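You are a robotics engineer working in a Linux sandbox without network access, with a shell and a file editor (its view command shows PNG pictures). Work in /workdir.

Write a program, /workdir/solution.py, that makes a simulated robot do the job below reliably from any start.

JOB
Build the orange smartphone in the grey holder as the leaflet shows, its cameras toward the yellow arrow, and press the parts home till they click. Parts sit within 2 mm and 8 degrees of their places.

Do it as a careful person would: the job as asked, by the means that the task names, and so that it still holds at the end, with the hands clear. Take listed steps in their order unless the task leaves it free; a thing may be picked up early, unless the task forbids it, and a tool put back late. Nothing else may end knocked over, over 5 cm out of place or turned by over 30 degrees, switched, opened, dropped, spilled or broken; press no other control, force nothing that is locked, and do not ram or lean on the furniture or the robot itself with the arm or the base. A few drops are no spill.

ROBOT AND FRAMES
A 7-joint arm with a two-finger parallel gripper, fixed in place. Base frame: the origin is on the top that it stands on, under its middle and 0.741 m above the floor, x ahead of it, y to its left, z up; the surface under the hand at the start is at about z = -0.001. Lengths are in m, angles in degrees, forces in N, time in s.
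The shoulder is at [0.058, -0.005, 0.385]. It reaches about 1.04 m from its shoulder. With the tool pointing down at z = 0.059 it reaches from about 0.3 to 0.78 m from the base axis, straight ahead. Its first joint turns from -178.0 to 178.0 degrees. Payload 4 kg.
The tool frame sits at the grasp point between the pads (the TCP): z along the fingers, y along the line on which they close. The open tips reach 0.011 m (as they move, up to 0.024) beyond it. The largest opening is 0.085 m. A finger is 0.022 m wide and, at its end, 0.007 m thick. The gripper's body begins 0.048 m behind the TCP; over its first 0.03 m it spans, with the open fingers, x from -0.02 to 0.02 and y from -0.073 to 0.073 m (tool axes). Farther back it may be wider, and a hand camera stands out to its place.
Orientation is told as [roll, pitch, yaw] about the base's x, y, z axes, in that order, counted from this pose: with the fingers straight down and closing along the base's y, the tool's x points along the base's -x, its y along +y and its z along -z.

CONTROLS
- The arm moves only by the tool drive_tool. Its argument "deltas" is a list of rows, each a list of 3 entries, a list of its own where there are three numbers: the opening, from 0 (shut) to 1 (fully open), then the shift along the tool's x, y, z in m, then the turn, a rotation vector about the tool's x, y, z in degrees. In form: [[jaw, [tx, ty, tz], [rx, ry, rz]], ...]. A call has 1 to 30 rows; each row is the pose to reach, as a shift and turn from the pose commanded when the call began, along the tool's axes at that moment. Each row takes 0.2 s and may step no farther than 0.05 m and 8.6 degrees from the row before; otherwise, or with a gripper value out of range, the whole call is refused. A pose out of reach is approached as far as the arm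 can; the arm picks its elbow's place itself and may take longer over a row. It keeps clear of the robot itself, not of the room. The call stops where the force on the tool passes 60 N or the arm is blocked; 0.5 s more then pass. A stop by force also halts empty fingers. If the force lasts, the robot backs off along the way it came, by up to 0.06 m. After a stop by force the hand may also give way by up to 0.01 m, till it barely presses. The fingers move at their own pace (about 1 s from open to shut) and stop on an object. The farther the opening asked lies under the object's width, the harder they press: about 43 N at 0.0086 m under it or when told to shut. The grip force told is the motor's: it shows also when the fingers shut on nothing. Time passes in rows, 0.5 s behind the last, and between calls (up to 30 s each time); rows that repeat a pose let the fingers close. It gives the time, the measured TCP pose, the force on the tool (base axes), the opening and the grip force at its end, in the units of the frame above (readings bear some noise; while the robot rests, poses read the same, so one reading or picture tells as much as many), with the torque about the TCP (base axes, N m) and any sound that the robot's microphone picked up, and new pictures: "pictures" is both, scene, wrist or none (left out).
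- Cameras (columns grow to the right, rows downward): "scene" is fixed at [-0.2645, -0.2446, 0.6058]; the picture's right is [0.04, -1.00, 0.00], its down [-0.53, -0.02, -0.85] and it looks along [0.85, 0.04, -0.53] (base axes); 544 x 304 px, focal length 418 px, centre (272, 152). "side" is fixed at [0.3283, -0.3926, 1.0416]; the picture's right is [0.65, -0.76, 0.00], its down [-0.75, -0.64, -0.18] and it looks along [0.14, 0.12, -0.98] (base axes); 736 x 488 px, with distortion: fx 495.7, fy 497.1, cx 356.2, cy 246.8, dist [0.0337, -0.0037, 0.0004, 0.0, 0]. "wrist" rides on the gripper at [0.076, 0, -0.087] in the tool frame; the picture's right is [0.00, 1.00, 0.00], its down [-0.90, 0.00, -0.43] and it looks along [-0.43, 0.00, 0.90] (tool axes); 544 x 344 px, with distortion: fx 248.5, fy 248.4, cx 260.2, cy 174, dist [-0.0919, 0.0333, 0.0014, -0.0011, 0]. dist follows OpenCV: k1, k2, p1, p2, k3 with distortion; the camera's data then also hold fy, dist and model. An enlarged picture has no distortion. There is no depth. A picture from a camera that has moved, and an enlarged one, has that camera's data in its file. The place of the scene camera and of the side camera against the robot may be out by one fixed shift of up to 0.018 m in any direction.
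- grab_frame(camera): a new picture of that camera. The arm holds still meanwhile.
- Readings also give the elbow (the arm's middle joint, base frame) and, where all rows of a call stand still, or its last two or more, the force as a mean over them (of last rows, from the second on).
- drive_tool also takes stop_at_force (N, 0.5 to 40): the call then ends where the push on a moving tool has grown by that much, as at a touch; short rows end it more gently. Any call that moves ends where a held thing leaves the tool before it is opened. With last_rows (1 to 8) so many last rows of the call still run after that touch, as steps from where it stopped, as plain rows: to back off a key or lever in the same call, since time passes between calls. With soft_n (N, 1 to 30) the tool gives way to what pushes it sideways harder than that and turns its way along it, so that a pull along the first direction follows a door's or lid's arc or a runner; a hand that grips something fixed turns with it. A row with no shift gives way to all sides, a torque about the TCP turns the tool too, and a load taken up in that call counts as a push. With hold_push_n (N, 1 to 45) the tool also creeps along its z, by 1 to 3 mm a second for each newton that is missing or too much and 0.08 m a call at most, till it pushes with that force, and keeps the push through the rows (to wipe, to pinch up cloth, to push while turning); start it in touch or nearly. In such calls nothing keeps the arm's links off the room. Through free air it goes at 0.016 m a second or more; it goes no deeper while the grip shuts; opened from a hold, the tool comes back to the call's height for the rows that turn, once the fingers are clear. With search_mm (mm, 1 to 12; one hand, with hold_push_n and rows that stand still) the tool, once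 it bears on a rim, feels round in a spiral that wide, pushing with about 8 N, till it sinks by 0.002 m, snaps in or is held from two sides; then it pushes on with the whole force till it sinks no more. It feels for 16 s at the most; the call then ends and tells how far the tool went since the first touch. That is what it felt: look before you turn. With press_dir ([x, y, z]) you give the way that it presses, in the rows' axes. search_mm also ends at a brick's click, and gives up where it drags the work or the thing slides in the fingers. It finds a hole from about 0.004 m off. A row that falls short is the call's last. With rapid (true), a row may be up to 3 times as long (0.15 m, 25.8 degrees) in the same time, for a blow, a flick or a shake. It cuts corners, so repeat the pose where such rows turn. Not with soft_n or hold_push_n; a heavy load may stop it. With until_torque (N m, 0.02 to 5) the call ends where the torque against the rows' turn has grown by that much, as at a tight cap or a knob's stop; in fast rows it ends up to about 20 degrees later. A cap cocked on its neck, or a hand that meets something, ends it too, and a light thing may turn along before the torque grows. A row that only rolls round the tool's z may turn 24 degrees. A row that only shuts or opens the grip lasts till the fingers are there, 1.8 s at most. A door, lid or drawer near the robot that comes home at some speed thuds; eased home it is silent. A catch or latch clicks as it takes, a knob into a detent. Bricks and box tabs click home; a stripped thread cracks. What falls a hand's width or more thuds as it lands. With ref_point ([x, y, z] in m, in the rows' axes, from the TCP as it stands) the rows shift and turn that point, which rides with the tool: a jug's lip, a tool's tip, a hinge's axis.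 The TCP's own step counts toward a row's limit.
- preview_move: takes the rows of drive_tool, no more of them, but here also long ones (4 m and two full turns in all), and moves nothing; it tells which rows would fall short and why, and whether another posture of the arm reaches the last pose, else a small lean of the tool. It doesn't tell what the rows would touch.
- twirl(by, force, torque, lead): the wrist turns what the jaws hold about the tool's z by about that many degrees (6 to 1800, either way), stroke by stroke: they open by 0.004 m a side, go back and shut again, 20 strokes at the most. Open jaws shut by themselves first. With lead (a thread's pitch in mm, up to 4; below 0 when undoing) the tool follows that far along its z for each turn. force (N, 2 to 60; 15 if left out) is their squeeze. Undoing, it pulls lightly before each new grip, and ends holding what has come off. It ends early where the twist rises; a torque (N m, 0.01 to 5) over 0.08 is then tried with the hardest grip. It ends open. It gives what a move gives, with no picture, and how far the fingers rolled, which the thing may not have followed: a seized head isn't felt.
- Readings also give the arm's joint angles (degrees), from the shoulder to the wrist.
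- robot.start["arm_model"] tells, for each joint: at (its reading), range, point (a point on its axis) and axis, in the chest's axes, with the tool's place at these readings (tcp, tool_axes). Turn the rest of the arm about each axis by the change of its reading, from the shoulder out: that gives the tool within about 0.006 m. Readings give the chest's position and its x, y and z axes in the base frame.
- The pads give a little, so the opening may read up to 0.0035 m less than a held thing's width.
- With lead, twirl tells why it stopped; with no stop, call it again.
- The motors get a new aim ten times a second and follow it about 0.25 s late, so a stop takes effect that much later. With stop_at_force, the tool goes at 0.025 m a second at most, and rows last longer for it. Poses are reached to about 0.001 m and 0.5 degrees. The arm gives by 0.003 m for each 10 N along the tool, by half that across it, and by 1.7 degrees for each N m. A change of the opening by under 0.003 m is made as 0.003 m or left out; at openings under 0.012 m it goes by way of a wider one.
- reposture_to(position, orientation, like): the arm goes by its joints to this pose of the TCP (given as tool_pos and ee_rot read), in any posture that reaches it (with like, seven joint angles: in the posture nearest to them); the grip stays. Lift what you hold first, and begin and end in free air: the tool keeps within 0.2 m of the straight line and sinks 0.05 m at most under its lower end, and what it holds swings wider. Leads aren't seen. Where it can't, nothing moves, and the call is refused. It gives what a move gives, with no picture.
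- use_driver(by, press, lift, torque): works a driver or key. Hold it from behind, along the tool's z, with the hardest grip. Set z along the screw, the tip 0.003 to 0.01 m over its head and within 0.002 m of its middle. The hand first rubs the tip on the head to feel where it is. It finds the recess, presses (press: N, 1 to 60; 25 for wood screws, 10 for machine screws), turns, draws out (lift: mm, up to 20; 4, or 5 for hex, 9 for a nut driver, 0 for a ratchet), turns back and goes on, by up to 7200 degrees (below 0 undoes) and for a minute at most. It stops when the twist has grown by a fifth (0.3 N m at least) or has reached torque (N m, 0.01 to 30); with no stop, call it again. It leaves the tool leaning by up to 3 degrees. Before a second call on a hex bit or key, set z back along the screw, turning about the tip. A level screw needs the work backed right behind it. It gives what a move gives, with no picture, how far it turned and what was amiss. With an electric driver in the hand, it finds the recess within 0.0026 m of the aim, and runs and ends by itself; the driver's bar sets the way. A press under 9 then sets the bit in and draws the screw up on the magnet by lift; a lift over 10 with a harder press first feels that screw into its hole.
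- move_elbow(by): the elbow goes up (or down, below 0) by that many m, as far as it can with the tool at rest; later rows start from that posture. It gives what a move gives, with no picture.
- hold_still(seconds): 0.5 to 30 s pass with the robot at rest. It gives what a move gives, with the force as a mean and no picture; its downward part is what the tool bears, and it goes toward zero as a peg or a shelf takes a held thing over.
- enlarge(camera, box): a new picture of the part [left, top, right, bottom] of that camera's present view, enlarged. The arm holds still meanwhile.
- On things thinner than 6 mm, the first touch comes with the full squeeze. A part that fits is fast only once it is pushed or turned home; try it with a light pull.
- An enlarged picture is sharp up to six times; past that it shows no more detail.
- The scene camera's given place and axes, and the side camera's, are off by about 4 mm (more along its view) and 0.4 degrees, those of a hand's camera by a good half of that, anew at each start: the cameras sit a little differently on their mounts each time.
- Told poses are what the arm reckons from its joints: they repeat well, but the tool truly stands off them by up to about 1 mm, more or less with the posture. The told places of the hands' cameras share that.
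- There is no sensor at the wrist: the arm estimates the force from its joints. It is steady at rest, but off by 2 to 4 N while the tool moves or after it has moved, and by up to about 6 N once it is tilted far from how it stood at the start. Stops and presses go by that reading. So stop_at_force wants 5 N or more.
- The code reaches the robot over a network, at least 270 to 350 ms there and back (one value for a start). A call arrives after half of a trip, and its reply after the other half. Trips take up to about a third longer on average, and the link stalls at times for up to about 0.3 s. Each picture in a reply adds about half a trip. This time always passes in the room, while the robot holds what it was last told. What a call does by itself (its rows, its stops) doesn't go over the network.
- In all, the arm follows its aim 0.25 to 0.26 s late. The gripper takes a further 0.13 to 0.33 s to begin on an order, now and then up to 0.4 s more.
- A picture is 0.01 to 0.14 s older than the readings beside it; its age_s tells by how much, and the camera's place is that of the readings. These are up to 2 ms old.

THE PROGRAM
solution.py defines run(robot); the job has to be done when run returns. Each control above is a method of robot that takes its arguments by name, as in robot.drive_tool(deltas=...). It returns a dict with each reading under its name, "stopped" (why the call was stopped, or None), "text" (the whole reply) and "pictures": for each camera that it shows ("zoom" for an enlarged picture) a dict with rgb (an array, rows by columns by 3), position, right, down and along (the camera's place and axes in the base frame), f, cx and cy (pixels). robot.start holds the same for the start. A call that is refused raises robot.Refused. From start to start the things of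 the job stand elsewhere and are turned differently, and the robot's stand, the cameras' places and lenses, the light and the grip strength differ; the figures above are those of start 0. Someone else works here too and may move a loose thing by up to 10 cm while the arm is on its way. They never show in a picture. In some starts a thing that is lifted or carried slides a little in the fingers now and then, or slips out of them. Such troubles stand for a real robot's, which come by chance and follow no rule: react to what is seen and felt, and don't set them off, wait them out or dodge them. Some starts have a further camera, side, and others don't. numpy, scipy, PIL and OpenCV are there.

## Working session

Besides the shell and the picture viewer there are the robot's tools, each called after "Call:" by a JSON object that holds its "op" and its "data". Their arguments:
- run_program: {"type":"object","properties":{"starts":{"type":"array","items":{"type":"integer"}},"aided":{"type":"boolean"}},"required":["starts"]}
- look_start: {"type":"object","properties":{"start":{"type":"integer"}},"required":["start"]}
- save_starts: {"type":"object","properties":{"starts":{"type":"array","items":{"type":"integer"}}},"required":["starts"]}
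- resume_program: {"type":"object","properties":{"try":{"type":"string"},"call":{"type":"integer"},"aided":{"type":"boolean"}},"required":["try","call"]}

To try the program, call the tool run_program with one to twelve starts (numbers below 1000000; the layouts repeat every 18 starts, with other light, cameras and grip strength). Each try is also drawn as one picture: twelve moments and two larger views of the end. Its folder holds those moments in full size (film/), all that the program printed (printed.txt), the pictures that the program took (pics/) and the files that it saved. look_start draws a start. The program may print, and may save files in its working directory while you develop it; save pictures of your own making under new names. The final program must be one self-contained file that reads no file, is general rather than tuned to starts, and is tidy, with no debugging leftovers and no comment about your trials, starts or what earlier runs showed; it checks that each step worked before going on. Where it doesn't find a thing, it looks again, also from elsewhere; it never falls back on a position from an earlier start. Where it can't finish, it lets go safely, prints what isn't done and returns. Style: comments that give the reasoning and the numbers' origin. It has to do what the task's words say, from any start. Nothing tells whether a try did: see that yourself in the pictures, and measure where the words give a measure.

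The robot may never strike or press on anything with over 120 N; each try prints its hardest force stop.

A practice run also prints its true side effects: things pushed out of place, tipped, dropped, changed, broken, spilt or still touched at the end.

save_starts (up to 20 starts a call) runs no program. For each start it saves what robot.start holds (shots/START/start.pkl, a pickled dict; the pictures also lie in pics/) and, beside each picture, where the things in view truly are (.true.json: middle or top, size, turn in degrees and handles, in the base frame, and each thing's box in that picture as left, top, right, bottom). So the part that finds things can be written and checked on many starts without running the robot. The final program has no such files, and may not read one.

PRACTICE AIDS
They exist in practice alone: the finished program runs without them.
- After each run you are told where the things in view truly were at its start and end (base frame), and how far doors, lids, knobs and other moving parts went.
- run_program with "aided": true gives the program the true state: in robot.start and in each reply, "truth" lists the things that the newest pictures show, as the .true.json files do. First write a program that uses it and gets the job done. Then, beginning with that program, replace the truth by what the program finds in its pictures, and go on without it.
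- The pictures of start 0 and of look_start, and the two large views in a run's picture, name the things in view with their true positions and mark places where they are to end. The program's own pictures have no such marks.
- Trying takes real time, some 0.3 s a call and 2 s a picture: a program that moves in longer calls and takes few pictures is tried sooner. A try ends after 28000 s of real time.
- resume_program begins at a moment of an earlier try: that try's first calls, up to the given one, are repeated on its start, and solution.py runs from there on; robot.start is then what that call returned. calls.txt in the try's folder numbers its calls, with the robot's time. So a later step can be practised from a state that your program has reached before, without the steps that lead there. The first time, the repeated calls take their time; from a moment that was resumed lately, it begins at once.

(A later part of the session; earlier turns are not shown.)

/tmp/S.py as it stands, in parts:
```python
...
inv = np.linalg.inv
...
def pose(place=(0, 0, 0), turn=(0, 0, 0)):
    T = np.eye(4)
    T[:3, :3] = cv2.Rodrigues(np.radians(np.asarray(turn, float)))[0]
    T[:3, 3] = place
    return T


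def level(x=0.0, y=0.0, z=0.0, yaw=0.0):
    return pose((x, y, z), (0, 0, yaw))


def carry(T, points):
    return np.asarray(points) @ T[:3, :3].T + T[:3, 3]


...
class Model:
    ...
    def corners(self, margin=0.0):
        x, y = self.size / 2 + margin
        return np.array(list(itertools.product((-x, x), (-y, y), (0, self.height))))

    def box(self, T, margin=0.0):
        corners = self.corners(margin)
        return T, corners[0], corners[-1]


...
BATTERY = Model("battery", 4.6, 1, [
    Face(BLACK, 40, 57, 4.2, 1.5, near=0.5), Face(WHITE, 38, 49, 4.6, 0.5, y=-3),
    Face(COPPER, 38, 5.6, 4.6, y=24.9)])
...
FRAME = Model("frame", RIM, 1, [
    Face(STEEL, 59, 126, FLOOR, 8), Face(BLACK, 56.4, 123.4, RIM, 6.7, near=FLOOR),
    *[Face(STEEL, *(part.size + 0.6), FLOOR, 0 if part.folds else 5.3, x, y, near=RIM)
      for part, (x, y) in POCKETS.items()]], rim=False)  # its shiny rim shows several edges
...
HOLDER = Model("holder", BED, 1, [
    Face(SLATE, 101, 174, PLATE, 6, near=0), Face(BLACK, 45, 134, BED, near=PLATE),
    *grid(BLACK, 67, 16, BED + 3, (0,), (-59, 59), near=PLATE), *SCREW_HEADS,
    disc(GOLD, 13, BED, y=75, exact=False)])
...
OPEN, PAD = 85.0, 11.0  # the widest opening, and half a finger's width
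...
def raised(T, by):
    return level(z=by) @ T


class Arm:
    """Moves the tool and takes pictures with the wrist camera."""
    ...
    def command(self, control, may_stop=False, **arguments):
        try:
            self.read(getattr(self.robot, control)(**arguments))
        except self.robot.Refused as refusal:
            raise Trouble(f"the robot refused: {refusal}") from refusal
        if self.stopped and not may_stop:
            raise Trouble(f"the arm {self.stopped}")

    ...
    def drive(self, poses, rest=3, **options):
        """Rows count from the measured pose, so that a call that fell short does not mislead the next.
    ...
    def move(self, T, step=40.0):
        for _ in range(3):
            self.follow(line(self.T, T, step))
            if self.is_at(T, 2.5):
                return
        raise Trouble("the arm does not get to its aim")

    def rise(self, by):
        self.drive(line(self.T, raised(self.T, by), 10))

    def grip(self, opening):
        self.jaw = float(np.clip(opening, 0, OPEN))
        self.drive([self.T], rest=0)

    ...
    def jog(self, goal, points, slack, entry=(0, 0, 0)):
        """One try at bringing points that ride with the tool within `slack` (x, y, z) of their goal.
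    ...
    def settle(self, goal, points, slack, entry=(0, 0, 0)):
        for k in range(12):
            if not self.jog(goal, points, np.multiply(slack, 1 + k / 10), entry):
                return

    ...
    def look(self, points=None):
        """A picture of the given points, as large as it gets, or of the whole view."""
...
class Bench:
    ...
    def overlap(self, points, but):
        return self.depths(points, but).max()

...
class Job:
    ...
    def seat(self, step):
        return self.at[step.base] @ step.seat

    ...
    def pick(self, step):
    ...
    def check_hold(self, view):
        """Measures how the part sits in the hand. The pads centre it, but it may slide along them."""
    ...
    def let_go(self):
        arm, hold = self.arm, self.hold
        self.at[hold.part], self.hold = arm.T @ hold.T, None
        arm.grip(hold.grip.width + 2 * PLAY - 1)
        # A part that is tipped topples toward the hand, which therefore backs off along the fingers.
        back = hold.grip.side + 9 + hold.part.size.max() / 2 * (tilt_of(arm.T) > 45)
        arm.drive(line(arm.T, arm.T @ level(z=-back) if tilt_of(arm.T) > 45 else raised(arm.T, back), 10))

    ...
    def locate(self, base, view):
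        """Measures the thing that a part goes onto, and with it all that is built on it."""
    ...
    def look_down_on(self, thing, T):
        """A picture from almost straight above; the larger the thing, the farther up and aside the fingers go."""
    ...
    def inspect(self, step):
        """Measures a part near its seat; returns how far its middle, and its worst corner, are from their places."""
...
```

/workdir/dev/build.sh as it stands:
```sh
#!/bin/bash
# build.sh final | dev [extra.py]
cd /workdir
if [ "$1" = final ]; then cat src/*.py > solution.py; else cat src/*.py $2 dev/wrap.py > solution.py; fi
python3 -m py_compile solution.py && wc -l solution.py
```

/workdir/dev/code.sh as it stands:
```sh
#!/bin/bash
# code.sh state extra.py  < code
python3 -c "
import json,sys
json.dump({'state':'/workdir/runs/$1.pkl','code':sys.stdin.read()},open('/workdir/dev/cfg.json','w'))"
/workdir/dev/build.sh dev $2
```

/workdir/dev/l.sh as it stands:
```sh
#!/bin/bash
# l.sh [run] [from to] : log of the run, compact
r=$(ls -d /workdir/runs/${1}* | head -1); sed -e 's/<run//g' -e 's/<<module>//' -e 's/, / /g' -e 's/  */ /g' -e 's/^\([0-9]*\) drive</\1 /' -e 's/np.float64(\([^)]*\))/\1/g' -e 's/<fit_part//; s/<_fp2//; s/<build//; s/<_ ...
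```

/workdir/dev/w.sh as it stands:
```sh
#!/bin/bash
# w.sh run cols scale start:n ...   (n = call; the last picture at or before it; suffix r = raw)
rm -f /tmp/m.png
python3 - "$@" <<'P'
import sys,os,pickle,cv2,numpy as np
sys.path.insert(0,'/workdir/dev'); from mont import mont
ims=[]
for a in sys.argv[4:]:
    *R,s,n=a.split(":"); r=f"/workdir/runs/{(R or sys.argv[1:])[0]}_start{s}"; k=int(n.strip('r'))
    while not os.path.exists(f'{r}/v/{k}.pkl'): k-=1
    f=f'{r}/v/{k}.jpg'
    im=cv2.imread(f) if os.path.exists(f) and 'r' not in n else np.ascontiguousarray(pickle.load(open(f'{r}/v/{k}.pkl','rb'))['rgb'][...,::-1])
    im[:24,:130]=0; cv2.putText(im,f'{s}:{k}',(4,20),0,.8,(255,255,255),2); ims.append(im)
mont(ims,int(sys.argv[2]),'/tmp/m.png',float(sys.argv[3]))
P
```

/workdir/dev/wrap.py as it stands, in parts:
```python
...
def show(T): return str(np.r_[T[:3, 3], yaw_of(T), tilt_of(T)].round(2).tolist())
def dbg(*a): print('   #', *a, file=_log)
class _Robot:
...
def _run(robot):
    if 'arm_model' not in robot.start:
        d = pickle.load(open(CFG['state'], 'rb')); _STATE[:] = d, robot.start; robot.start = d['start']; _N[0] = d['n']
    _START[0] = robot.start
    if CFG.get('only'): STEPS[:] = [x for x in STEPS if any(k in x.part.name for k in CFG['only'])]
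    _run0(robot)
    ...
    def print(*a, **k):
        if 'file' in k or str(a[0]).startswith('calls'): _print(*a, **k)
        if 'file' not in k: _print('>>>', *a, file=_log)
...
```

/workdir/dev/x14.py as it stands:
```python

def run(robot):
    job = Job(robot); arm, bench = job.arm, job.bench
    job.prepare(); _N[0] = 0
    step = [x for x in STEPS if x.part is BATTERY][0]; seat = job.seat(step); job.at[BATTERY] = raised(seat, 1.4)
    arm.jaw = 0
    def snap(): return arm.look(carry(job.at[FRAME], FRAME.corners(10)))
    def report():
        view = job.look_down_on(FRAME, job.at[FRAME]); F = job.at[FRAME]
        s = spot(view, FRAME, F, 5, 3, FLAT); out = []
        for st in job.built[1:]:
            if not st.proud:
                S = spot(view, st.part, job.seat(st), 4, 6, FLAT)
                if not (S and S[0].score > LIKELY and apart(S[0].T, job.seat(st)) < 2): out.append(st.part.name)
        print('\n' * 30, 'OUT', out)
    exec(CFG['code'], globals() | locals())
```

```bash
cd /workdir; tail -8 runs/035_start5/log.txt; grep -n "RES inspect.*jack\|RES plan headphone" runs/034_start5/log.txt | head -4; dev/l.sh 034_start5 655 700 | cut -c1-140 | grep -v "spot\|RES hold"
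```

```text
    self.arm = Arm(robot)
               ~~~^^^^^^^
  File "solution.py", line 591, in __init__
    self.lens = start["pictures"]["wrist"]
                ~~~~~~~~~~~~~~~~~^^^^^^^^^
KeyError: 'wrist'

>>> calls 0 real 0 cpu 1
206:   # RES plan headphone jack 0 [624.06, 135.99, 2.78, -123.94, 0.0] ('w', 7, 'yaw', 90, 'shift', 0.0, 'lean', 0, 'foot 0', 'turn', 0, 'doubts', 0)
212:   # RES plan headphone jack 0 [622.18, 137.47, 8.33, -123.31, 0.0] ('w', 7, 'yaw', 90, 'shift', 0.0, 'lean', 0, 'foot 0', 'turn', 0, 'doubts', 0)
245:   # RES inspect 197 headphone jack [-0.25, 0.15, 0.5, -0.76, 0.0]
655 let_go<lay_aside 5 t 1337.9 [262.7 209.8 35.4] [0.1 -20.0 -158.3] F [2.1 -0.6 -0.6] o 43.5 0.0 
 # RES ====== battery call 655 real 1026
 # RES plan battery 0 [253.21 205.59 -2.6 -68.42 0.09] (w 40 yaw -90 shift 0.0 lean 0 foot 0 turn 0 doubts 0)
656 follow<travel<travel<approach 12 t 1341.7 [253.9 205.9 69.4] [0.0 -0.2 -158.2] F [1.2 -0.6 -0.3] o 70.7 0.0 [46 43 0 138 -1 0 -24] 
657 look<examine<g<approach<pick {box: [163 109 350 227]}
 # readings 657 [(0.99 0 [253.34 206.24 -2.46 -68.28 0.2]) (0.99 0 [253.34 206.24 -2.45 -68.28 0.19])]
 # fit examine battery [657] [253.37 206.24 -2.41 -68.27 0.09] d [0. 0.03 0.05] [-0.08 0.02 0.01] share 0.98
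 # RES examine 657 0 [253.37 206.24 -2.41 -68.27 0.0]
 # RES plan battery 0 [253.37 206.24 -2.41 -68.27 0.0] (w 40 yaw -90 shift 0.0 lean 0 foot 0 turn 0 doubts 0)
658 follow<pick 7 t 1345.0 [252.8 206.1 23.5] [-0.3 0.1 -158.2] F [0.6 -0.6 0.7] o 44.9 0.1 
659 touch<pick 22 {stop_at_force: 6.0} t 1347.6 [253.4 206.0 18.7] [-0.3 0.1 -158.2] F [0.8 -0.1 1.0] o 44.9 0.2 row 9y 
 # fit pick battery [657] [253.18 206.18 -2.84 -68.27 0.29] d [-0. 0.01 0.01] [-0.29 0.03 -0. ] share 0.96
660 jog<settle<pick 6 t 1349.6 [252.8 205.9 19.9] [-0.3 0.1 -158.2] F [0.3 -0.6 0.4] o 44.9 0.1 
661 grip<pick 1 t 1351.2 [252.8 205.9 19.8] [-0.3 0.1 -158.2] F [0.4 -0.8 0.4] o 41.7 0.1 
662 grip<pick 1 t 1352.7 [252.8 205.9 19.9] [-0.3 0.1 -158.2] F [0.3 -0.8 0.6] o 39.9 35.4 
663 pick<attempt 10 t 1355.5 [252.7 205.9 68.3] [-0.3 0.1 -158.2] F [1.7 -1.2 -1.1] o 39.9 35.7 
664 follow<travel<travel<place 14 t 1359.1 [363.0 -11.0 69.5] [-0.3 0.4 136.7] F [0.2 -0.2 -0.5] o 39.9 35.8 [-2 43 1 135 -9 2 -32] 
665 follow<move<travel<travel 4 t 1360.8 [363.4 -11.3 56.1] [-0.1 0.0 137.2] F [0.6 -0.2 0.3] o 39.9 35.7 [-2 45 0 134 -9 1 -31] 
666 look<place<attempt {box: [120 107 392 278]}
 # fit locate frame [666] [366.71 -23.75 20.84 -133.03 0.01] d [ 0.32 -0.06 0. ] [-0.01 0. 0.06] share 0.48
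667 jog<place 9 t 1364.0 [363.3 -12.1 49.4] [-0.1 0.0 137.2] F [2.3 -0.6 1.3] o 39.9 36.0 
668 jog<settle<place 9 t 1366.7 [363.2 -11.6 49.8] [-0.1 0.0 137.2] F [1.7 -0.5 0.4] o 39.9 36.2 
669 jog<settle<place 6 t 1368.7 [363.1 -11.7 49.0] [-0.1 0.0 137.2] F [1.7 -0.9 0.6] o 39.9 35.5 
670 look<place<attempt {box: [115 110 396 288]}
 # fit locate frame [670] [366.31 -22.75 20.84 -132.65 0.02] d [-0.46 -0.97 -0. ] [ 0.02 -0. 0.37] share 0.72
671 jog<place 9 t 1371.9 [363.0 -11.1 49.1] [-0.3 0.4 137.5] F [2.3 -0.7 0.1] o 39.9 36.1 
672 jog<settle<place 9 t 1374.6 [363.1 -10.9 49.2] [-0.3 0.4 137.5] F [3.3 -1.9 -0.7] o 39.9 35.9 
673 jog<settle<place 9 t 1377.3 [362.8 -11.2 49.1] [-0.4 0.4 137.5] F [3.0 -2.4 0.2] o 39.9 35.8 
674 jog<settle<place 9 t 1380.0 [361.1 -10.3 49.0] [-0.3 0.3 137.6] F [0.7 -0.7 0.2] o 39.9 35.8 
675 jog<settle<place 9 t 1382.7 [363.2 -10.7 49.3] [-0.3 0.4 137.5] F [1.5 -1.2 -0.5] o 39.9 35.7 
676 jog<settle<place 9 t 1385.4 [362.6 -11.2 48.9] [-0.4 0.4 137.5] F [3.0 -1.6 -0.6] o 39.9 35.6 
677 look<place<attempt {box: [114 111 395 289]}
 # fit locate frame [677] [366.11 -22.32 20.84 -132.67 0.02] d [-0.19 -0.44 -0. ] [ 0.02 -0.01 -0.01] share 0.74
678 jog<place 9 t 1388.6 [361.6 -9.9 48.9] [-0.3 0.3 137.6] F [0.9 -1.1 0.5] o 39.9 35.9 
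679 jog<settle<place 9 t 1391.3 [363.2 -10.7 49.2] [-0.3 0.4 137.5] F [3.8 -1.4 -0.3] o 39.9 35.7 
680 jog<settle<place 9 t 1393.9 [361.2 -10.1 48.9] [-0.3 0.3 137.6] F [1.4 -0.6 0.5] o 39.9 35.9 
681 jog<settle<place 9 t 1396.7 [362.8 -10.9 49.3] [-0.3 0.4 137.5] F [3.2 -2.2 0.0] o 39.9 36.1 
682 jog<settle<place 9 t 1399.3 [362.2 -9.7 49.3] [-0.3 0.3 137.6] F [0.9 -1.4 -0.5] o 39.9 36.1 
683 jog<settle<place 9 t 1402.0 [362.2 -10.2 48.9] [-0.3 0.3 137.6] F [0.9 -0.8 0.7] o 39.9 35.8 
684 look<place<attempt {box: [114 110 397 289]}
 # fit locate frame [684] [366.57 -22.16 20.84 -132.55 0.01] d [-0.43 0.23 0. ] [-0.01 -0.01 0.11] share 0.47
685 jog<place 9 t 1405.2 [362.9 -10.9 49.0] [-0.3 0.4 137.5] F [3.0 -2.4 1.4] o 39.9 35.8 
686 jog<settle<place 9 t 1407.9 [363.2 -10.6 49.1] [-0.3 0.4 137.5] F [2.5 -2.0 0.1] o 39.9 35.7 
687 jog<settle<place 9 t 1410.7 [361.5 -9.3 48.9] [-0.3 0.3 137.6] F [1.3 -1.4 1.9] o 39.9 35.8 
688 jog<settle<place 9 t 1413.4 [363.5 -10.3 49.0] [-0.3 0.4 137.5] F [2.5 -2.6 0.5] o 39.9 36.1 
689 jog<settle<place 9 t 1416.1 [363.2 -10.5 49.2] [-0.3 0.4 137.5] F [4.1 -1.7 -0.5] o 39.9 36.0 
690 jog<settle<place 9 t 1418.8 [362.7 -10.9 49.3] [-0.4 0.5 137.5] F [2.9 -2.4 0.9] o 39.9 35.1 
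691 jog<settle<place 9 t 1421.4 [361.8 -9.2 49.1] [-0.3 0.3 137.6] F [0.8 -1.2 0.8] o 39.9 35.6 
692 jog<settle<place 9 t 1424.1 [362.9 -10.7 49.3] [-0.3 0.4 137.5] F [2.2 -1.5 0.0] o 39.9 36.1 
693 jog<settle<place 9 t 1426.7 [363.1 -10.5 49.5] [-0.4 0.4 137.5] F [3.4 -2.1 0.2] o 39.9 35.6 
694 look<place<attempt {box: [115 111 395 289]}
 # fit locate frame [694] [366.48 -21.81 20.84 -132.52 0.01] d [-0.2 -0.3 0. ] [-0.01 -0. 0.03] share 0.64
695 jog<place 9 t 1430.0 [362.0 -9.6 48.9] [-0.3 0.3 137.6] F [1.1 -0.9 0.6] o 39.9 35.9 
696 jog<settle<place 9 t 1432.8 [363.1 -10.3 48.8] [-0.3 0.4 137.5] F [1.9 -2.7 -0.3] o 39.9 35.6 
697 jog<settle<place 9 t 1435.4 [362.1 -9.2 48.7] [-0.3 0.3 137.6] F [0.7 -1.0 0.7] o 39.9 35.2 
698 jog<settle<place 9 t 1438.1 [363.3 -10.3 48.9] [-0.3 0.5 137.5] F [2.9 -2.3 0.9] o 39.9 35.8 
699 jog<settle<place 9 t 1440.8 [361.6 -9.3 49.2] [-0.3 0.3 137.6] F [1.1 -0.5 0.9] o 39.9 36.1 
700 jog<settle<place 9 t 1443.4 [363.3 -10.3 49.1] [-0.3 0.4 137.5] F [1.9 -2.6 0.0] o 39.9 36.6 
```

```bash
cd /workdir && dev/l.sh 034_start16 723 945 | grep "locate\|heard\|RES insp\|RES feel" | cut -c1-150; grep -l "'pop'" runs/*/log.txt; grep -h "pop" runs/0[12]*/log.txt runs/03[0-3]*/log.txt | cut -c1-200 | head
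```

```text
 # fit locate frame [734] [590.88 264.59 18.14 -2.72 0.01] d [ 0.6 0.09 -0. ] [ 0. -0.01 -0.32] share 0.71
 # fit locate frame [736] [591.05 264.67 18.14 -2.75 0.01] d [ 0.17 0.09 -0. ] [ 0.01 -0.01 -0.03] share 0.83
 # fit locate frame [741] [591.28 264.88 18.14 -2.73 0.0] d [ 0.22 0.22 -0. ] [ 0. -0. 0.02] share 0.84
 # fit locate frame [743] [591.25 264.82 18.14 -2.72 0.01] d [-0.03 -0.06 -0. ] [ 0. -0.01 0.01] share 0.76
 # fit locate frame [746] [591.12 264.75 18.14 -2.69 0.01] d [-0.13 -0.08 -0. ] [ 0. -0.01 0.03] share 0.75
 # fit locate frame [750] [590.58 264.83 18.14 -2.35 0.01] d [-0.54 0.06 -0. ] [-0.01 0. 0.34] share 0.46
 # RES inspect 750 battery [0.11 0.44 1.41 -0.2 0.0]
 # RES feel 753 z 26.36 off -0.17
756 press<seat_part 2 t 1511.4 [584.5 254.1 49.1] [-0.1 -0.1 87.6] F [-4.1 -2.3 16.2] o 0.0 29.7 {heard: snap}
757 rise<press<seat_part 5 t 1513.3 [582.9 254.4 57.8] [0.1 0.0 87.6] F [0.5 0.5 0.8] o 0.0 29.6 {heard: pop}
 # fit locate frame [792] [590.62 264.99 18.14 -2.51 0.01] d [ 0.03 0.17 -0. ] [-0.01 -0. -0.16] share 0.41
 # fit locate frame [795] [590.2 264.46 18.13 -3.15 0.02] d [-0.4 -0.56 -0. ] [-0.02 0. -0.64] share 0.29
 # fit locate frame [814] [590.78 264.68 18.13 -2.35 0.01] d [ 0.17 -0.31 -0. ] [-0. 0.01 0.17] share 0.38
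 # fit locate frame [816] [590.94 264.61 18.14 -2.42 0.0] d [ 0.16 -0.06 0. ] [ 0. 0. -0.07] share 0.30
 # fit locate frame [833] [590.32 264.31 18.13 -2.52 0.01] d [-0.45 -0.38 -0. ] [-0.01 0.01 -0.17] share 0.47
 # fit locate frame [835] [590.45 263.91 18.13 -2.46 0.01] d [ 0.15 -0.4 -0. ] [-0.01 -0.01 0.06] share 0.31
 # fit locate frame [840] [590.33 263.76 18.13 -2.61 0.01] d [-0.12 -0.15 -0. ] [-0.01 -0.01 -0.15] share 0.33
 # fit locate frame [852] [590.29 264.13 18.13 -2.55 0.01] d [-0.06 0.37 -0. ] [-0.01 -0.01 0.07] share 0.36
 # fit locate frame [854] [590.25 264.36 18.13 -2.72 0.02] d [-0.05 0.22 -0. ] [-0.02 -0. -0.18] share 0.43
 # fit locate frame [858] [589.81 263.56 18.13 -2.55 0.01] d [-0.4 -0.81 -0. ] [-0.01 0.01 0.18] share 0.44
 # RES inspect 858 wide bracket [-0.06 1.02 1.2 -0.92 0.0]
 # RES feel 861 z 27.86 off -0.07
 # fit locate frame [865] [590.04 263.67 18.13 -2.5 0.0] d [ 0.22 0.12 -0. ] [-0. -0. 0.05] share 0.36
 # RES inspect 865 wide bracket [0.38 0.78 1.2 -0.27 0.0]
 # RES feel 868 z 27.86 off -0.07
 # fit locate frame [873] [590.06 263.67 18.13 -2.45 0.0] d [ 0.02 0. -0. ] [-0. -0. 0.05] share 0.36
 # RES inspect 873 wide bracket [0.38 1.01 1.2 -0.04 0.0]
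 # RES feel 876 z 27.96 off 0.03
 # fit locate frame [881] [590.06 264.78 18.13 -2.42 0.01] d [-0.05 1.1 -0. ] [-0.01 0. 0.04] share 0.55
 # RES inspect 881 wide bracket [0.08 -0.53 1.2 -0.16 0.0]
 # RES feel 884 z 27.96 off -0.17
891 press<seat_part 2 t 1812.1 [592.7 297.0 49.5] [-0.9 -0.5 87.5] F [-4.2 -1.1 28.9] o 0.0 29.7 {heard: snap}
 # fit locate frame [896] [590.05 264.48 18.13 -2.44 0.0] d [ 0. -0.3 -0. ] [ 0. 0. -0.03] share 0.77
 # RES inspect 896 vibration motor [0.05 1.23 0.5 -0.48 0.0]
 # RES feel 899 z 24.96 off 0.53
 # fit locate frame [903] [590.31 264.81 18.13 -2.43 0.01] d [ 0.25 0.34 -0. ] [0.01 0. 0.02] share 0.80
 # RES inspect 903 vibration motor [0.07 -0.5 0.5 -0.49 0.0]
 # RES feel 906 z 23.86 off -1.47
 # fit locate frame [921] [590.64 264.75 18.13 -2.49 0.01] d [ 0.33 -0.05 -0. ] [ 0. -0. -0.07] share 0.82
 # fit locate frame [925] [591.05 265.54 18.13 -2.41 0.0] d [ 0.37 0.81 -0. ] [ 0. -0. 0.08] share 0.78
 # fit locate frame [927] [591.35 265.72 18.13 -2.44 0.0] d [ 0.29 0.19 -0. ] [-0. 0. -0.03] share 1.00
 # fit locate frame [929] [590.93 265.0 18.13 -2.53 0.02] d [-0.39 -0.73 0. ] [-0.02 -0.01 -0.09] share 0.88
 # fit locate frame [931] [590.96 264.98 18.13 -2.53 0.0] d [ 0.04 -0.02 -0. ] [ 0. -0. 0.] share 1.00
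 # fit locate frame [935] [590.84 264.76 18.13 -2.51 0.01] d [-0.11 -0.23 -0. ] [ 0.01 -0. 0.02] share 0.95
 # RES inspect 935 narrow bracket [0.58 0.02 1.2 0.08 0.0]
 # RES feel 938 z 27.36 off -0.17
942 press<seat_part 2 t 1910.2 [588.7 215.4 49.2] [-0.3 0.6 177.4] F [-2.2 -0.4 19.2] o 0.0 29.5 {heard: snap}
runs/034_start14/log.txt
runs/034_start16/log.txt
```

```bash
cd /workdir && dev/w.sh 034 3 1.15 16:750 16:795 16:858 16:894r 16:945r 14:723; dev/l.sh 034_start14 683 724 | grep "locate\|heard\|RES insp\|RES feel" | cut -c1-150
```

```text
 # fit locate frame [696] [358.98 -34.81 20.5 -133.58 0.01] d [ 0.33 -0.99 -0. ] [ 0.01 -0. 0.71] share 0.44
 # fit locate frame [698] [359.64 -35.57 20.5 -134.59 0.01] d [ 0.09 1. -0. ] [-0.01 -0.01 -1.02] share 0.71
 # fit locate frame [706] [359.72 -35.72 20.5 -134.34 0.01] d [ 0.05 0.16 -0. ] [-0. -0.01 0.25] share 0.81
 # fit locate frame [712] [359.99 -35.43 20.5 -134.25 0.01] d [-0.39 -0.01 -0. ] [-0.01 -0.01 0.09] share 0.72
 # fit locate frame [715] [360.0 -35.48 20.5 -134.25 0.01] d [ 0.03 0.04 -0. ] [-0. -0.01 0.01] share 0.84
 # fit locate frame [719] [360.07 -35.27 20.49 -134.24 0.01] d [-0.2 -0.09 -0. ] [-0.01 -0.01 0.01] share 0.82
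 # fit locate frame [723] [360.29 -35.05 20.49 -133.66 0.0] d [-0.31 -0. -0. ] [-0. 0. 0.58] share 0.50
 # RES inspect 723 battery [0.71 -0.27 1.41 0.41 0.0]
```

View /tmp/m.png

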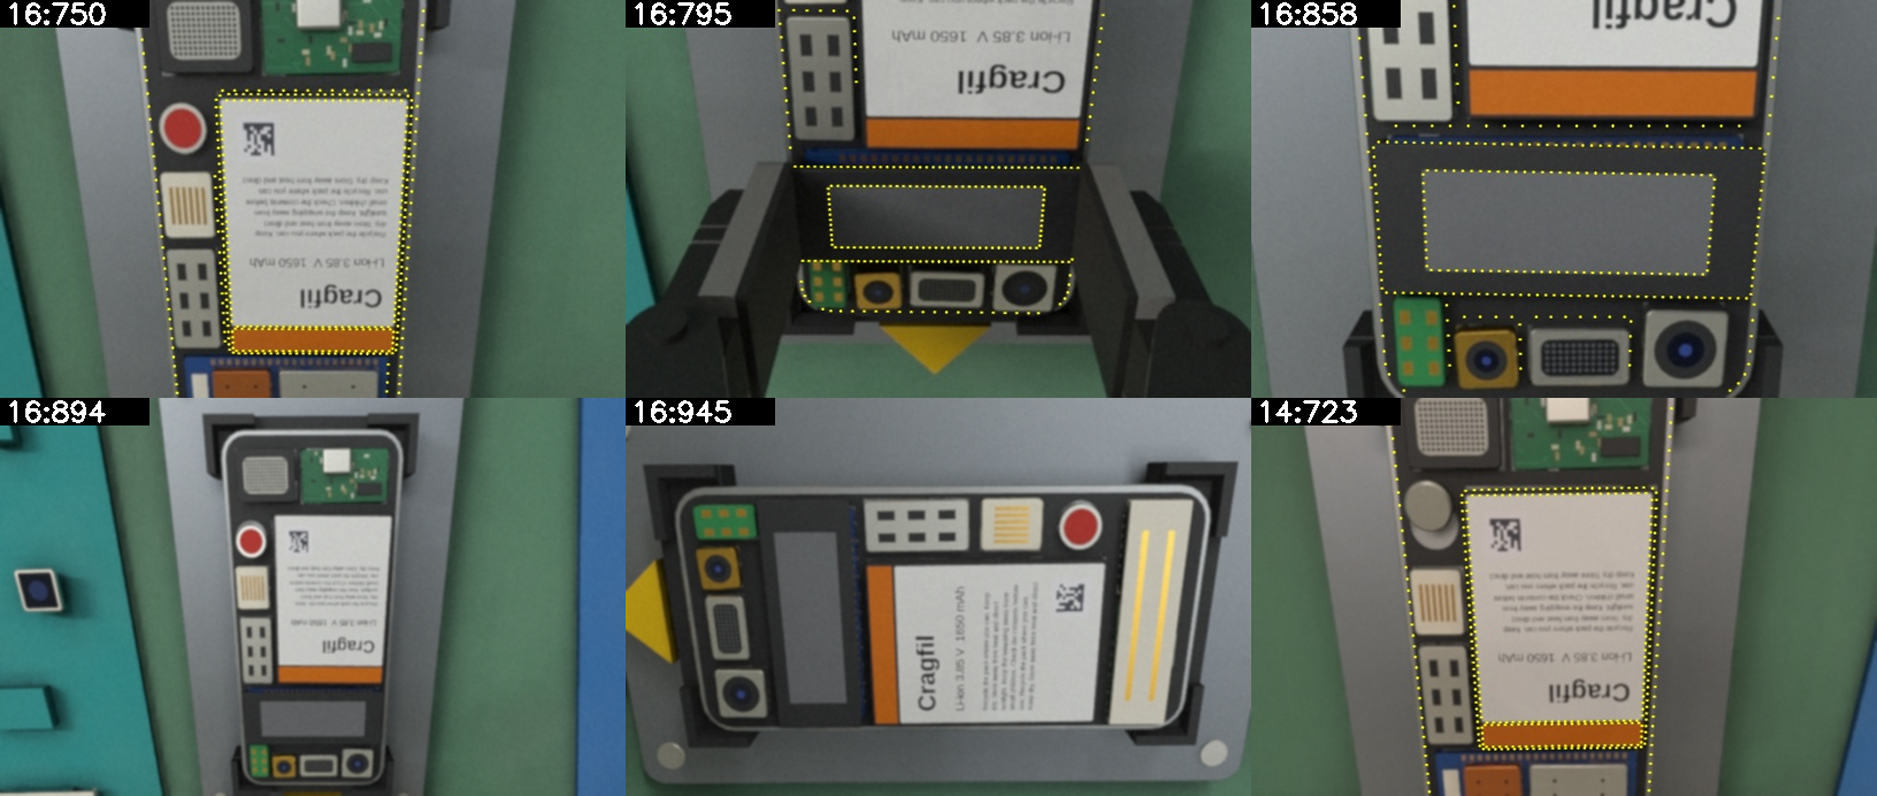

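```bash
cd /workdir && sed -i "s/if 'arm_model' not in robot.start:/if 'wrist' not in robot.start.get('pictures', {}):/" dev/wrap.py && dev/code.sh 034_start5/state/655 dev/x14.py <<'E'
snap()
job.pick(step); hold = job.hold; part = BATTERY
for clear in (2.5, 1.5, 1.0, 0.6, 0.3, 0.0, -0.4):
    for k in range(2):
        there = job.seat(step)
        fingers = carry(there @ inv(hold.T) @ inv(hold.grip.T), hold.grip.points)
        there = raised(there, bench.overlap(fingers, part) + clear); goal = there @ inv(hold.T)
        if clear == 2.5: arm.move(raised(goal, 5))
        rows = []
        for j in range(3):
            arm.jog(goal, carry(hold.T, part.corners()), (0.01, 0.01, 0.01), (0, 0, 4.5))
            rows.append((inv(there) @ arm.T @ hold.T)[:3, 3].round(1).tolist())
        view = snap(); view.boxes.append(part.box(arm.T @ hold.T, 1))
        with contextlib.suppress(Trouble): job.locate(FRAME, view)
        dbg('TEST', clear, view.n, rows, show(inv(job.at[HOLDER]) @ job.at[FRAME]))
print('\n' * 30)
E
```

```text
1775 solution.py
```

Call:
{"op": "resume_program", "data": {"try": "034_start5", "call": 713}}

```text
start 5: the program ran to its end; ended at 1616 s after 68 calls; force stops 0; side effects: ph sim is still touched; ph card is still touched; ph battery is still touched; picture: runs/036_start5/film.png
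truly, at the start (base frame, m): small phone frame middle [0.406, 0.135, 0.009], turned -123.0 degrees; phone earpiece middle [0.573, 0.062, 0.009], turned -123.0 degrees; headphone jack middle [0.622, 0.137, 0.01], turned -123.0 degrees; sim reader middle [0.493, 0.167, 0.009], turned -123.0 degrees; memory card reader middle [0.518, 0.206, 0.009], turned -123.0 degrees; vibration motor middle [0.447, 0.197, 0.009], turned -123.0 degrees; phone loudspeaker middle [0.268, -0.075, 0.01], turned -137.0 degrees; rear camera middle [0.548, 0.023, 0.01], turned -123.0 degrees; front camera middle [0.598, 0.1, 0.01], turned -123.0 degrees; small main board middle [0.508, 0.071, 0.009], turned -123.0 degrees; large shield middle [0.546, 0.13, 0.009], turned -123.0 degrees; small shield middle [0.573, 0.172, 0.009], turned -123.0 degrees; charging port board middle [0.425, 0.256, 0.01], turned -123.0 degrees; small phone battery middle [0.211, -0.025, 0.01], turned -137.0 degrees; wide board bracket middle [0.229, 0.088, -0.001], turned -169.0 degrees; narrow antenna bracket middle [0.354, -0.2, 0.007], turned -137.0 degrees
truly, at the end (base frame, m): small phone frame middle [0.368, -0.024, 0.022], turned -133.0 degrees; phone earpiece middle [0.408, -0.058, 0.024], turned -133.0 degrees; headphone jack middle [0.389, -0.074, 0.025], turned 47.0 degrees; sim reader middle [0.358, -0.043, 0.024], turned -133.0 degrees; memory card reader middle [0.342, -0.028, 0.024], turned -133.0 degrees; phone loudspeaker middle [0.321, 0.0, 0.025], turned -133.0 degrees; rear camera middle [0.417, -0.045, 0.025], turned -133.0 degrees; front camera middle [0.398, -0.068, 0.025], turned -133.0 degrees; small main board middle [0.391, -0.045, 0.024], turned -133.0 degrees; large shield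 middle [0.398, -0.037, 0.026], turned -133.0 degrees; small shield middle [0.383, -0.053, 0.026], turned -133.0 degrees; charging port board middle [0.338, 0.018, 0.025], turned -132.0 degrees; small phone battery middle [0.363, -0.01, 0.026], turned -133.0 degrees; wide board bracket middle [0.229, 0.088, -0.001], turned -169.0 degrees; narrow antenna bracket middle [0.354, -0.2, 0.007], turned -137.0 degrees; orange phone cover middle [0.224, -0.306, 0.0], turned 58.0 degrees
calls 68 real 152 cpu 4
```

```bash
cd /workdir; grep "TEST\|RES plan\|>>>\|Error" runs/036_start5/log.txt | cut -c1-200
```

```text
   # RES plan battery 0 [363.74, -11.64, 24.64, -133.09, 0.0] ('w', 40, 'yaw', -90, 'shift', 0.0, 'lean', 0, 'foot 0', 'turn', 0, 'doubts', 0)
   # RES plan battery 0 [364.06, -9.92, 25.3, -133.13, 0.0] ('w', 40, 'yaw', -90, 'shift', 0.0, 'lean', 0, 'foot 0', 'turn', 0, 'doubts', 0)
   # TEST 2.5 15 [[0.1, 0.5, -0.3], [-0.5, -0.2, -0.2], [0.2, -0.2, -0.3]] [-1.12, -0.76, 23.87, 0.12, 0.0]
   # TEST 2.5 20 [[-0.0, 0.3, 1.2], [0.3, 0.5, -0.4], [0.1, -0.4, -0.3]] [-1.41, -0.16, 23.87, -0.13, 0.0]
   # TEST 1.5 24 [[-0.3, 0.6, 0.2], [-0.2, 0.4, 0.0], [-0.1, 0.4, -0.2]] [-1.94, -0.73, 23.87, 0.14, 0.0]
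   # TEST 1.5 28 [[0.3, -0.5, 0.6], [0.2, -0.6, -0.1], [0.4, 1.1, -0.6]] [-1.59, -0.62, 23.87, 0.27, 0.0]
   # TEST 1.0 32 [[-0.6, -1.3, 0.8], [0.3, 0.7, -0.2], [-0.2, 0.8, 0.4]] [-1.81, -0.87, 23.87, 0.34, 0.0]
   # TEST 1.0 36 [[0.2, -1.3, -0.5], [0.2, 1.1, -0.3], [-1.1, -1.0, 0.3]] [-1.77, -0.83, 23.87, 0.22, 0.0]
   # TEST 0.6 40 [[0.3, 1.2, 0.1], [-0.1, -0.4, -0.2], [0.3, 1.1, 0.0]] [-1.65, -0.67, 23.87, 0.19, 0.0]
   # TEST 0.6 44 [[-0.4, -1.5, 0.2], [0.0, 0.8, -0.5], [0.6, -0.7, 0.2]] [-1.61, -0.68, 23.87, 0.19, 0.0]
   # TEST 0.3 48 [[-0.3, 1.0, 0.0], [-0.1, -1.1, -0.3], [0.1, 0.9, 0.1]] [-1.69, -0.84, 23.87, 0.34, 0.0]
   # TEST 0.3 52 [[0.2, -0.8, 0.4], [0.0, 1.0, 0.2], [0.1, -0.8, 0.0]] [-1.64, -0.84, 23.87, 0.24, 0.0]
   # TEST 0.0 56 [[0.0, 1.2, -0.1], [0.2, -1.6, 0.0], [0.0, 1.0, 0.1]] [-1.73, -0.87, 23.87, 0.33, 0.0]
   # TEST 0.0 60 [[-0.1, 1.1, 0.0], [-0.3, -0.7, -0.1], [-0.0, 1.2, 0.0]] [-1.77, -0.68, 23.87, 0.16, 0.0]
   # TEST -0.4 64 [[0.3, -1.0, 0.5], [0.0, 0.9, 0.4], [-0.3, -0.9, 0.4]] [-1.64, -0.85, 23.87, 0.23, 0.0]
   # TEST -0.4 68 [[-0.2, 1.0, 0.3], [0.1, -1.0, 0.3], [0.3, -0.2, 0.3]] [-1.39, -0.25, 23.86, 0.16, 0.0]
>>> 
>>> calls 68 real 152 cpu 4
```

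```bash
cd /workdir && dev/code.sh 034_start5/state/655 dev/x14.py <<'E'
snap()
job.pick(step); hold = job.hold; part = BATTERY
seat0 = job.seat(step) @ level(0, -1.2)
def rep(tag, pic=True):
    rows = []
    for j in range(4):
        arm.command('drive_tool', deltas=[[arm.jaw / OPEN, [0, 0, 0], [0, 0, 0]]])
        rows.append((inv(seat0) @ arm.T @ hold.T)[:3, 3].round(1).tolist())
    view = snap(); view.boxes.append(part.box(arm.T @ hold.T, 1))
    with contextlib.suppress(Trouble): job.locate(FRAME, view); job.locate(FRAME, view)
    dbg('TEST', tag, view.n, rows[0], [r[1] for r in rows], (arm.force @ seat0[:3, :3]).round(1), (inv(seat0) @ job.seat(step))[:2, 3].round(1))
for h in (12, 5, 4, 3.4):
    for dy in (0, 1.5, 0, -1.5, 0):
        arm.move(raised(seat0, h) @ level(0, dy) @ inv(hold.T)); rep((h, dy))
print('\n' * 30)
E
```

```text
1775 solution.py
```

Call:
{"op": "resume_program", "data": {"try": "034_start5", "call": 713}}

```text
start 5: the program ran to its end; ended at 1613 s after 120 calls; force stops 0; side effects: ph battery is still touched; picture: runs/037_start5/film.png
truly, at the start (base frame, m): small phone frame middle [0.406, 0.135, 0.009], turned -123.0 degrees; phone earpiece middle [0.573, 0.062, 0.009], turned -123.0 degrees; headphone jack middle [0.622, 0.137, 0.01], turned -123.0 degrees; sim reader middle [0.493, 0.167, 0.009], turned -123.0 degrees; memory card reader middle [0.518, 0.206, 0.009], turned -123.0 degrees; vibration motor middle [0.447, 0.197, 0.009], turned -123.0 degrees; phone loudspeaker middle [0.268, -0.075, 0.01], turned -137.0 degrees; rear camera middle [0.548, 0.023, 0.01], turned -123.0 degrees; front camera middle [0.598, 0.1, 0.01], turned -123.0 degrees; small main board middle [0.508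, 0.071, 0.009], turned -123.0 degrees; large shield middle [0.546, 0.13, 0.009], turned -123.0 degrees; small shield middle [0.573, 0.172, 0.009], turned -123.0 degrees; charging port board middle [0.425, 0.256, 0.01], turned -123.0 degrees; small phone battery middle [0.211, -0.025, 0.01], turned -137.0 degrees; wide board bracket middle [0.229, 0.088, -0.001], turned -169.0 degrees; narrow antenna bracket middle [0.354, -0.2, 0.007], turned -137.0 degrees
truly, at the end (base frame, m): small phone frame middle [0.367, -0.023, 0.023], turned -133.0 degrees; phone earpiece middle [0.407, -0.058, 0.025], turned -133.0 degrees; headphone jack middle [0.39, -0.075, 0.026], turned 48.0 degrees; sim reader middle [0.357, -0.043, 0.025], turned -133.0 degrees; phone loudspeaker middle [0.32, -0.001, 0.025], turned -133.0 degrees; rear camera middle [0.416, -0.045, 0.026], turned -133.0 degrees; front camera middle [0.397, -0.068, 0.025], turned -133.0 degrees; small main board middle [0.39, -0.045, 0.025], turned -133.0 degrees; large shield middle [0.397, -0.037, 0.027], turned -133.0 degrees; small shield middle [0.382, -0.053, 0.027], turned -133.0 degrees; charging port board middle [0.337, 0.018, 0.025], turned -132.0 degrees; small phone battery middle [0.363, -0.011, 0.027], turned -133.0 degrees; wide board bracket middle [0.229, 0.088, -0.001], turned -169.0 degrees; narrow antenna bracket middle [0.354, -0.2, 0.007], turned -137.0 degrees; orange phone cover middle [0.224, -0.306, 0.0], turned 58.0 degrees; camera glass middle [0.307, -0.113, 0.009], turned -137.0 degrees
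calls 120 real 167 cpu 5
```

```bash
cd /workdir && grep "TEST\|>>>\|Error" runs/037_start5/log.txt | cut -c1-200
```

```text
   # TEST (12, 0) 16 [-0.1, -0.0, 11.8] [-0.0, -0.1, -0.0, -0.1] [-0.   1.6  1. ] [-1.2  1.5]
   # TEST (12, 1.5) 22 [0.6, 1.6, 11.7] [1.6, 1.6, 1.6, 1.6] [0.3 0.8 0.7] [-1.   1.5]
   # TEST (12, 0) 28 [-1.2, -0.0, 12.6] [-0.0, -0.1, -0.0, -0.1] [-0.1  1.7  0.4] [-1.2  1.5]
   # TEST (12, -1.5) 34 [0.7, -1.6, 11.5] [-1.6, -1.6, -1.6, -1.6] [-0.6  1.9  0.8] [-1.   1.5]
   # TEST (12, 0) 40 [-0.2, 0.2, 12.3] [0.2, 0.2, 0.2, 0.2] [0.  1.3 0.5] [-1.3  1.5]
   # TEST (5, 0) 46 [-0.1, 0.1, 5.9] [0.1, 0.1, 0.1, 0.1] [-1.3  1.2  0.2] [-1.1  1.3]
   # TEST (5, 1.5) 52 [-0.5, 1.5, 4.2] [1.5, 1.5, 1.5, 1.5] [-2.   2.8 -0.5] [-1.   0.7]
   # TEST (5, 0) 58 [0.5, -0.9, 5.2] [-0.9, -0.4, -0.5, -0.4] [-0.9  1.4 -0.5] [-0.8  0.7]
   # TEST (5, -1.5) 64 [-0.2, -1.6, 5.0] [-1.6, -1.6, -1.6, -1.6] [-0.2  1.5 -0.3] [-0.9  0.8]
   # TEST (5, 0) 70 [-0.3, 1.2, 4.8] [1.2, 1.2, 1.2, 1.2] [-0.8  4.2 -0.7] [-1.1  0.5]
   # TEST (4, 0) 76 [0.3, 1.5, 4.2] [1.5, 1.5, 1.5, 1.5] [-0.2  5.2 -0.7] [-0.2  0.9]
   # TEST (4, 1.5) 82 [0.1, 1.5, 4.2] [1.5, 1.5, 1.5, 1.5] [ 1.   5.8 -0.7] [-0.3  0.9]
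   # TEST (4, 0) 88 [0.1, 1.4, 4.3] [1.4, 1.3, 1.3, 1.3] [ 1.1  7.  -0.8] [-0.2  0.8]
   # TEST (4, -1.5) 94 [-0.7, 0.5, 4.7] [0.5, 0.5, 0.5, 0.5] [ 1.7 10.8 -0.4] [-0.8  0.4]
   # TEST (4, 0) 100 [-0.7, 0.8, 3.2] [0.8, 0.8, 0.8, 0.8] [ 0.4 11.3 -0.1] [-1.   0.6]
   # TEST (3.4, 0) 106 [-0.5, 0.7, 3.3] [0.7, 0.7, 0.7, 0.7] [-1.8 11.9 -0.6] [-1.   0.6]
   # TEST (3.4, 1.5) 112 [-0.2, 0.7, 4.2] [0.7, 0.7, 0.7, 0.7] [-1.8 11.  -0.6] [-0.3  0.5]
   # TEST (3.4, 0) 118 [0.1, 0.9, 3.4] [0.9, 0.9, 0.9, 0.9] [-2.2 11.1  0.2] [-0.1  0.7]
>>> 1, in follow
>>> calls 120 real 167 cpu 5
```

```bash
cd /workdir && dev/w.sh 037 3 1.15 5:40r 5:70r 5:118r; ls runs/037_start5/film | tail -4; dev/l.sh 037_start5 1 12 | cut -c1-170
```

```text
08_1546s.png
09_1613s.png
10_1613s.png
11_1613s.png
1 look<snap<_run {box: [115 0 429 198]}
 # RES plan battery 0 [363.74 -11.64 24.64 -133.09 0.0] (w 40 yaw -90 shift 0.0 lean 0 foot 0 turn 0 doubts 0)
2 follow<travel<travel<approach 7 t 1475.2 [363.5 -11.7 68.9] [0.2 0.0 137.1] F [-0.3 -0.2 -0.3] o 70.0 0.0 [-1 43 1 134 -11 3 -30] 
3 look<examine<g<approach<pick {box: [149 118 362 252]}
 # readings 3 [(0.73 0 [363.85 -9.86 25.06 -133.14 0.33]) (0.73 0 [363.85 -9.86 25.06 -133.14 0.33])]
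 # fit examine battery [3] [363.89 -9.9 25.14 -133.13 0.2] d [0. 0.06 0.09] [-0.2 0.03 0.01] share 0.85
 # RES examine 3 0 [363.89 -9.9 25.14 -133.13 0.0]
 # RES plan battery 0 [363.89 -9.9 25.14 -133.13 0.0] (w 40 yaw -90 shift 0.0 lean 0 foot 0 turn 0 doubts 0)
4 follow<pick 7 t 1479.8 [364.0 -9.6 53.3] [-0.3 0.2 136.7] F [0.2 -0.6 1.6] o 44.9 0.0 
5 touch<pick 22 {stop_at_force: 6.0} t 1482.5 [363.9 -9.3 48.0] [-0.3 0.2 136.7] F [0.7 -0.9 2.6] o 44.9 0.3 row 9y 
 # fit pick battery [3] [364.27 -10.55 26.45 -133.21 0.48] d [ 0.19 -0.04 -0.01] [ 0.47 0.08 -0.08] share 0.77
6 jog<settle<pick 8 t 1485.0 [364.2 -11.1 49.1] [-0.3 0.2 136.7] F [1.0 -0.5 0.3] o 44.9 0.1 
7 jog<settle<pick 8 t 1487.4 [364.2 -10.6 49.0] [-0.3 0.2 136.7] F [0.7 -0.4 0.4] o 44.9 0.1 
8 grip<pick 1 t 1489.0 [364.2 -10.6 48.9] [-0.3 0.2 136.7] F [0.6 -0.6 0.2] o 42.0 0.1 
9 grip<pick 1 t 1490.4 [364.1 -10.7 49.0] [-0.3 0.2 136.7] F [0.4 -0.6 0.6] o 39.9 35.1 
10 pick<_run 7 t 1492.7 [364.3 -10.7 68.7] [-0.3 0.2 136.7] F [1.8 0.1 -1.1] o 39.9 35.3 
11 follow<move 4 t 1494.5 [362.7 -10.8 57.6] [-0.3 0.2 136.7] F [1.2 -0.9 0.9] o 39.9 35.0 
12 rep<_run 1 t 1495.5 [362.8 -10.8 57.6] [-0.3 0.2 136.7] F [1.1 -1.0 0.9] o 39.9 35.1 
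```

View /tmp/m.png

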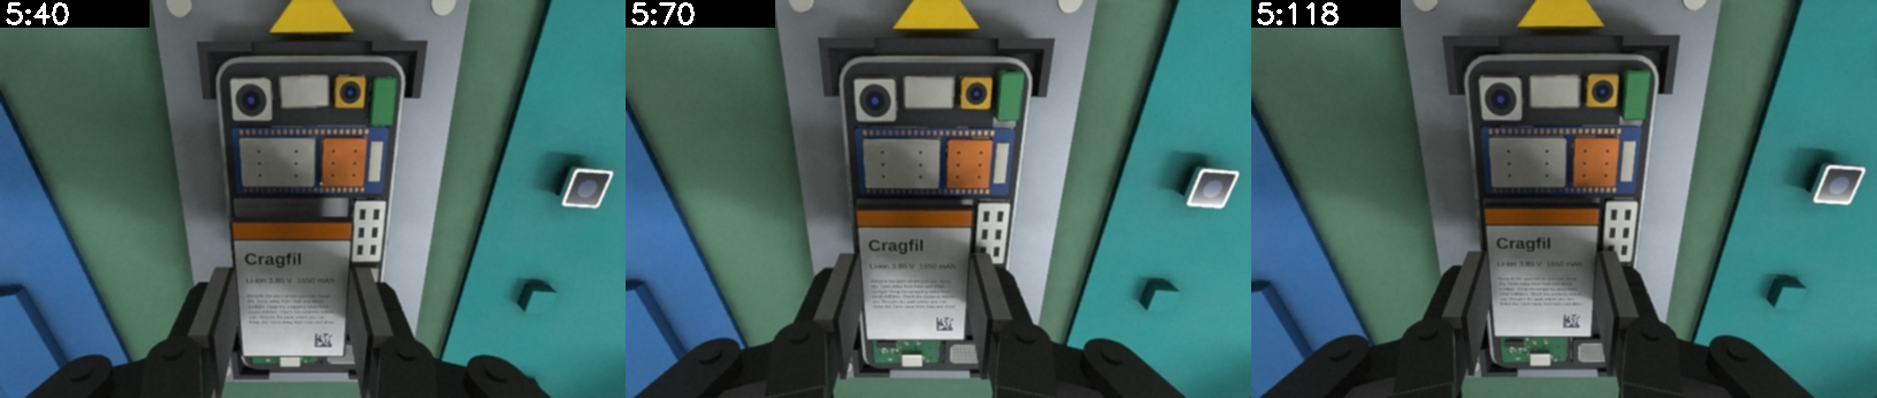

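View /workdir/runs/037_start5/film.png

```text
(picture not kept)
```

```bash
cd /workdir
dev/code.sh 034_start5/state/655 dev/x14.py <<'E'
part = BATTERY
def where(held):
    view = snap()
    if held: view.boxes.append(part.box(arm.T @ job.hold.T, 1))
    with contextlib.suppress(Trouble): job.locate(FRAME, view); job.locate(FRAME, view)
    return view
where(0)
for trial, hs in enumerate([(7, 6, 5.5, 5, 4.5, 4, 3.5, 5), (5,), (5,), (6,), (7,)]):
    job.at[part] = raised(job.seat(step), 1.4)
    job.pick(step); hold = job.hold
    hold.T = inv(job.arm.T) @ raised(job.arm.T @ hold.T, job.seat(step)[2, 3] + 1.4 - (LAST[0] @ hold.T)[2, 3])
    for h in hs:
        for k in range(2):
            there = raised(job.seat(step), 9); arm.move(there @ inv(hold.T))
            view = arm.look(carry(there, part.corners(24))); job.check_hold(view); where(1)
        there = raised(job.seat(step), 9); arm.settle(there @ inv(hold.T), carry(hold.T, part.corners()), (.25, .25, .3))
        seat0 = job.seat(step)
        arm.rise(h - 9); rows = []
        if trial == 0 and h != 5.01:
            for dy in (0, -1.0, 2.0, -1.0):
                arm.drive([pose(seat0[:3, 1] * dy) @ arm.T]); rows.append(((inv(seat0) @ arm.T @ hold.T)[1:3, 3].round(1).tolist(), float((arm.force @ seat0[:3, 1]).round(1))))
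        v = where(1); dbg('TEST', h, v.n, rows, (inv(seat0) @ job.seat(step))[:2, 3].round(1), show(inv(seat0) @ arm.T @ hold.T))
    job.let_go(); job.inspect(step); v = job.look_down_on(FRAME, job.at[FRAME]); dbg('TEST drop', v.n, show(inv(job.seat(step)) @ job.at[part]))
print('\n' * 30)
E
cat >> dev/x14.py <<'E'
LAST = [None]; _g = Arm.grip
def _g2(s, o): _g(s, o); LAST[0] = s.T
Arm.grip = _g2
E
dev/build.sh dev dev/x14.py
```

```text
1775 solution.py
1778 solution.py
```

Call:
{"op": "resume_program", "data": {"try": "034_start5", "call": 713}}

```text
start 5: the program ran to its end; ended at 1845 s after 234 calls; force stops 0; side effects: none; picture: runs/038_start5/film.png
truly, at the start (base frame, m): small phone frame middle [0.406, 0.135, 0.009], turned -123.0 degrees; phone earpiece middle [0.573, 0.062, 0.009], turned -123.0 degrees; headphone jack middle [0.622, 0.137, 0.01], turned -123.0 degrees; sim reader middle [0.493, 0.167, 0.009], turned -123.0 degrees; memory card reader middle [0.518, 0.206, 0.009], turned -123.0 degrees; vibration motor middle [0.447, 0.197, 0.009], turned -123.0 degrees; phone loudspeaker middle [0.268, -0.075, 0.01], turned -137.0 degrees; rear camera middle [0.548, 0.023, 0.01], turned -123.0 degrees; front camera middle [0.598, 0.1, 0.01], turned -123.0 degrees; small main board middle [0.508, 0.071, 0.009], turned -123.0 degrees; large shield middle [0.546, 0.13, 0.009], turned -123.0 degrees; small shield middle [0.573, 0.172, 0.009], turned -123.0 degrees; charging port board middle [0.425, 0.256, 0.01], turned -123.0 degrees; small phone battery middle [0.211, -0.025, 0.01], turned -137.0 degrees; wide board bracket middle [0.229, 0.088, -0.001], turned -169.0 degrees; narrow antenna bracket middle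 [0.354, -0.2, 0.007], turned -137.0 degrees
truly, at the end (base frame, m): small phone frame middle [0.367, -0.024, 0.022], turned -133.0 degrees; phone earpiece middle [0.407, -0.059, 0.025], turned -133.0 degrees; headphone jack middle [0.389, -0.074, 0.025], turned 47.0 degrees; sim reader middle [0.357, -0.043, 0.025], turned -133.0 degrees; memory card reader middle [0.341, -0.028, 0.025], turned -132.0 degrees; vibration motor middle [0.33, -0.017, 0.025], turned -116.0 degrees; phone loudspeaker middle [0.321, -0.001, 0.025], turned -133.0 degrees; rear camera middle [0.417, -0.045, 0.026], turned -133.0 degrees; front camera middle [0.398, -0.069, 0.025], turned -133.0 degrees; small main board middle [0.39, -0.045, 0.024], turned -133.0 degrees; large shield middle [0.398, -0.038, 0.026], turned -133.0 degrees; small shield middle [0.383, -0.053, 0.026], turned -133.0 degrees; charging port board middle [0.338, 0.018, 0.025], turned -133.0 degrees; small phone battery middle [0.364, -0.012, 0.027], turned -133.0 degrees; wide board bracket middle [0.229, 0.088, -0.001], turned -169.0 degrees; narrow antenna bracket middle [0.354, -0.2, 0.007], turned -137.0 degrees
calls 234 real 296 cpu 19
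```

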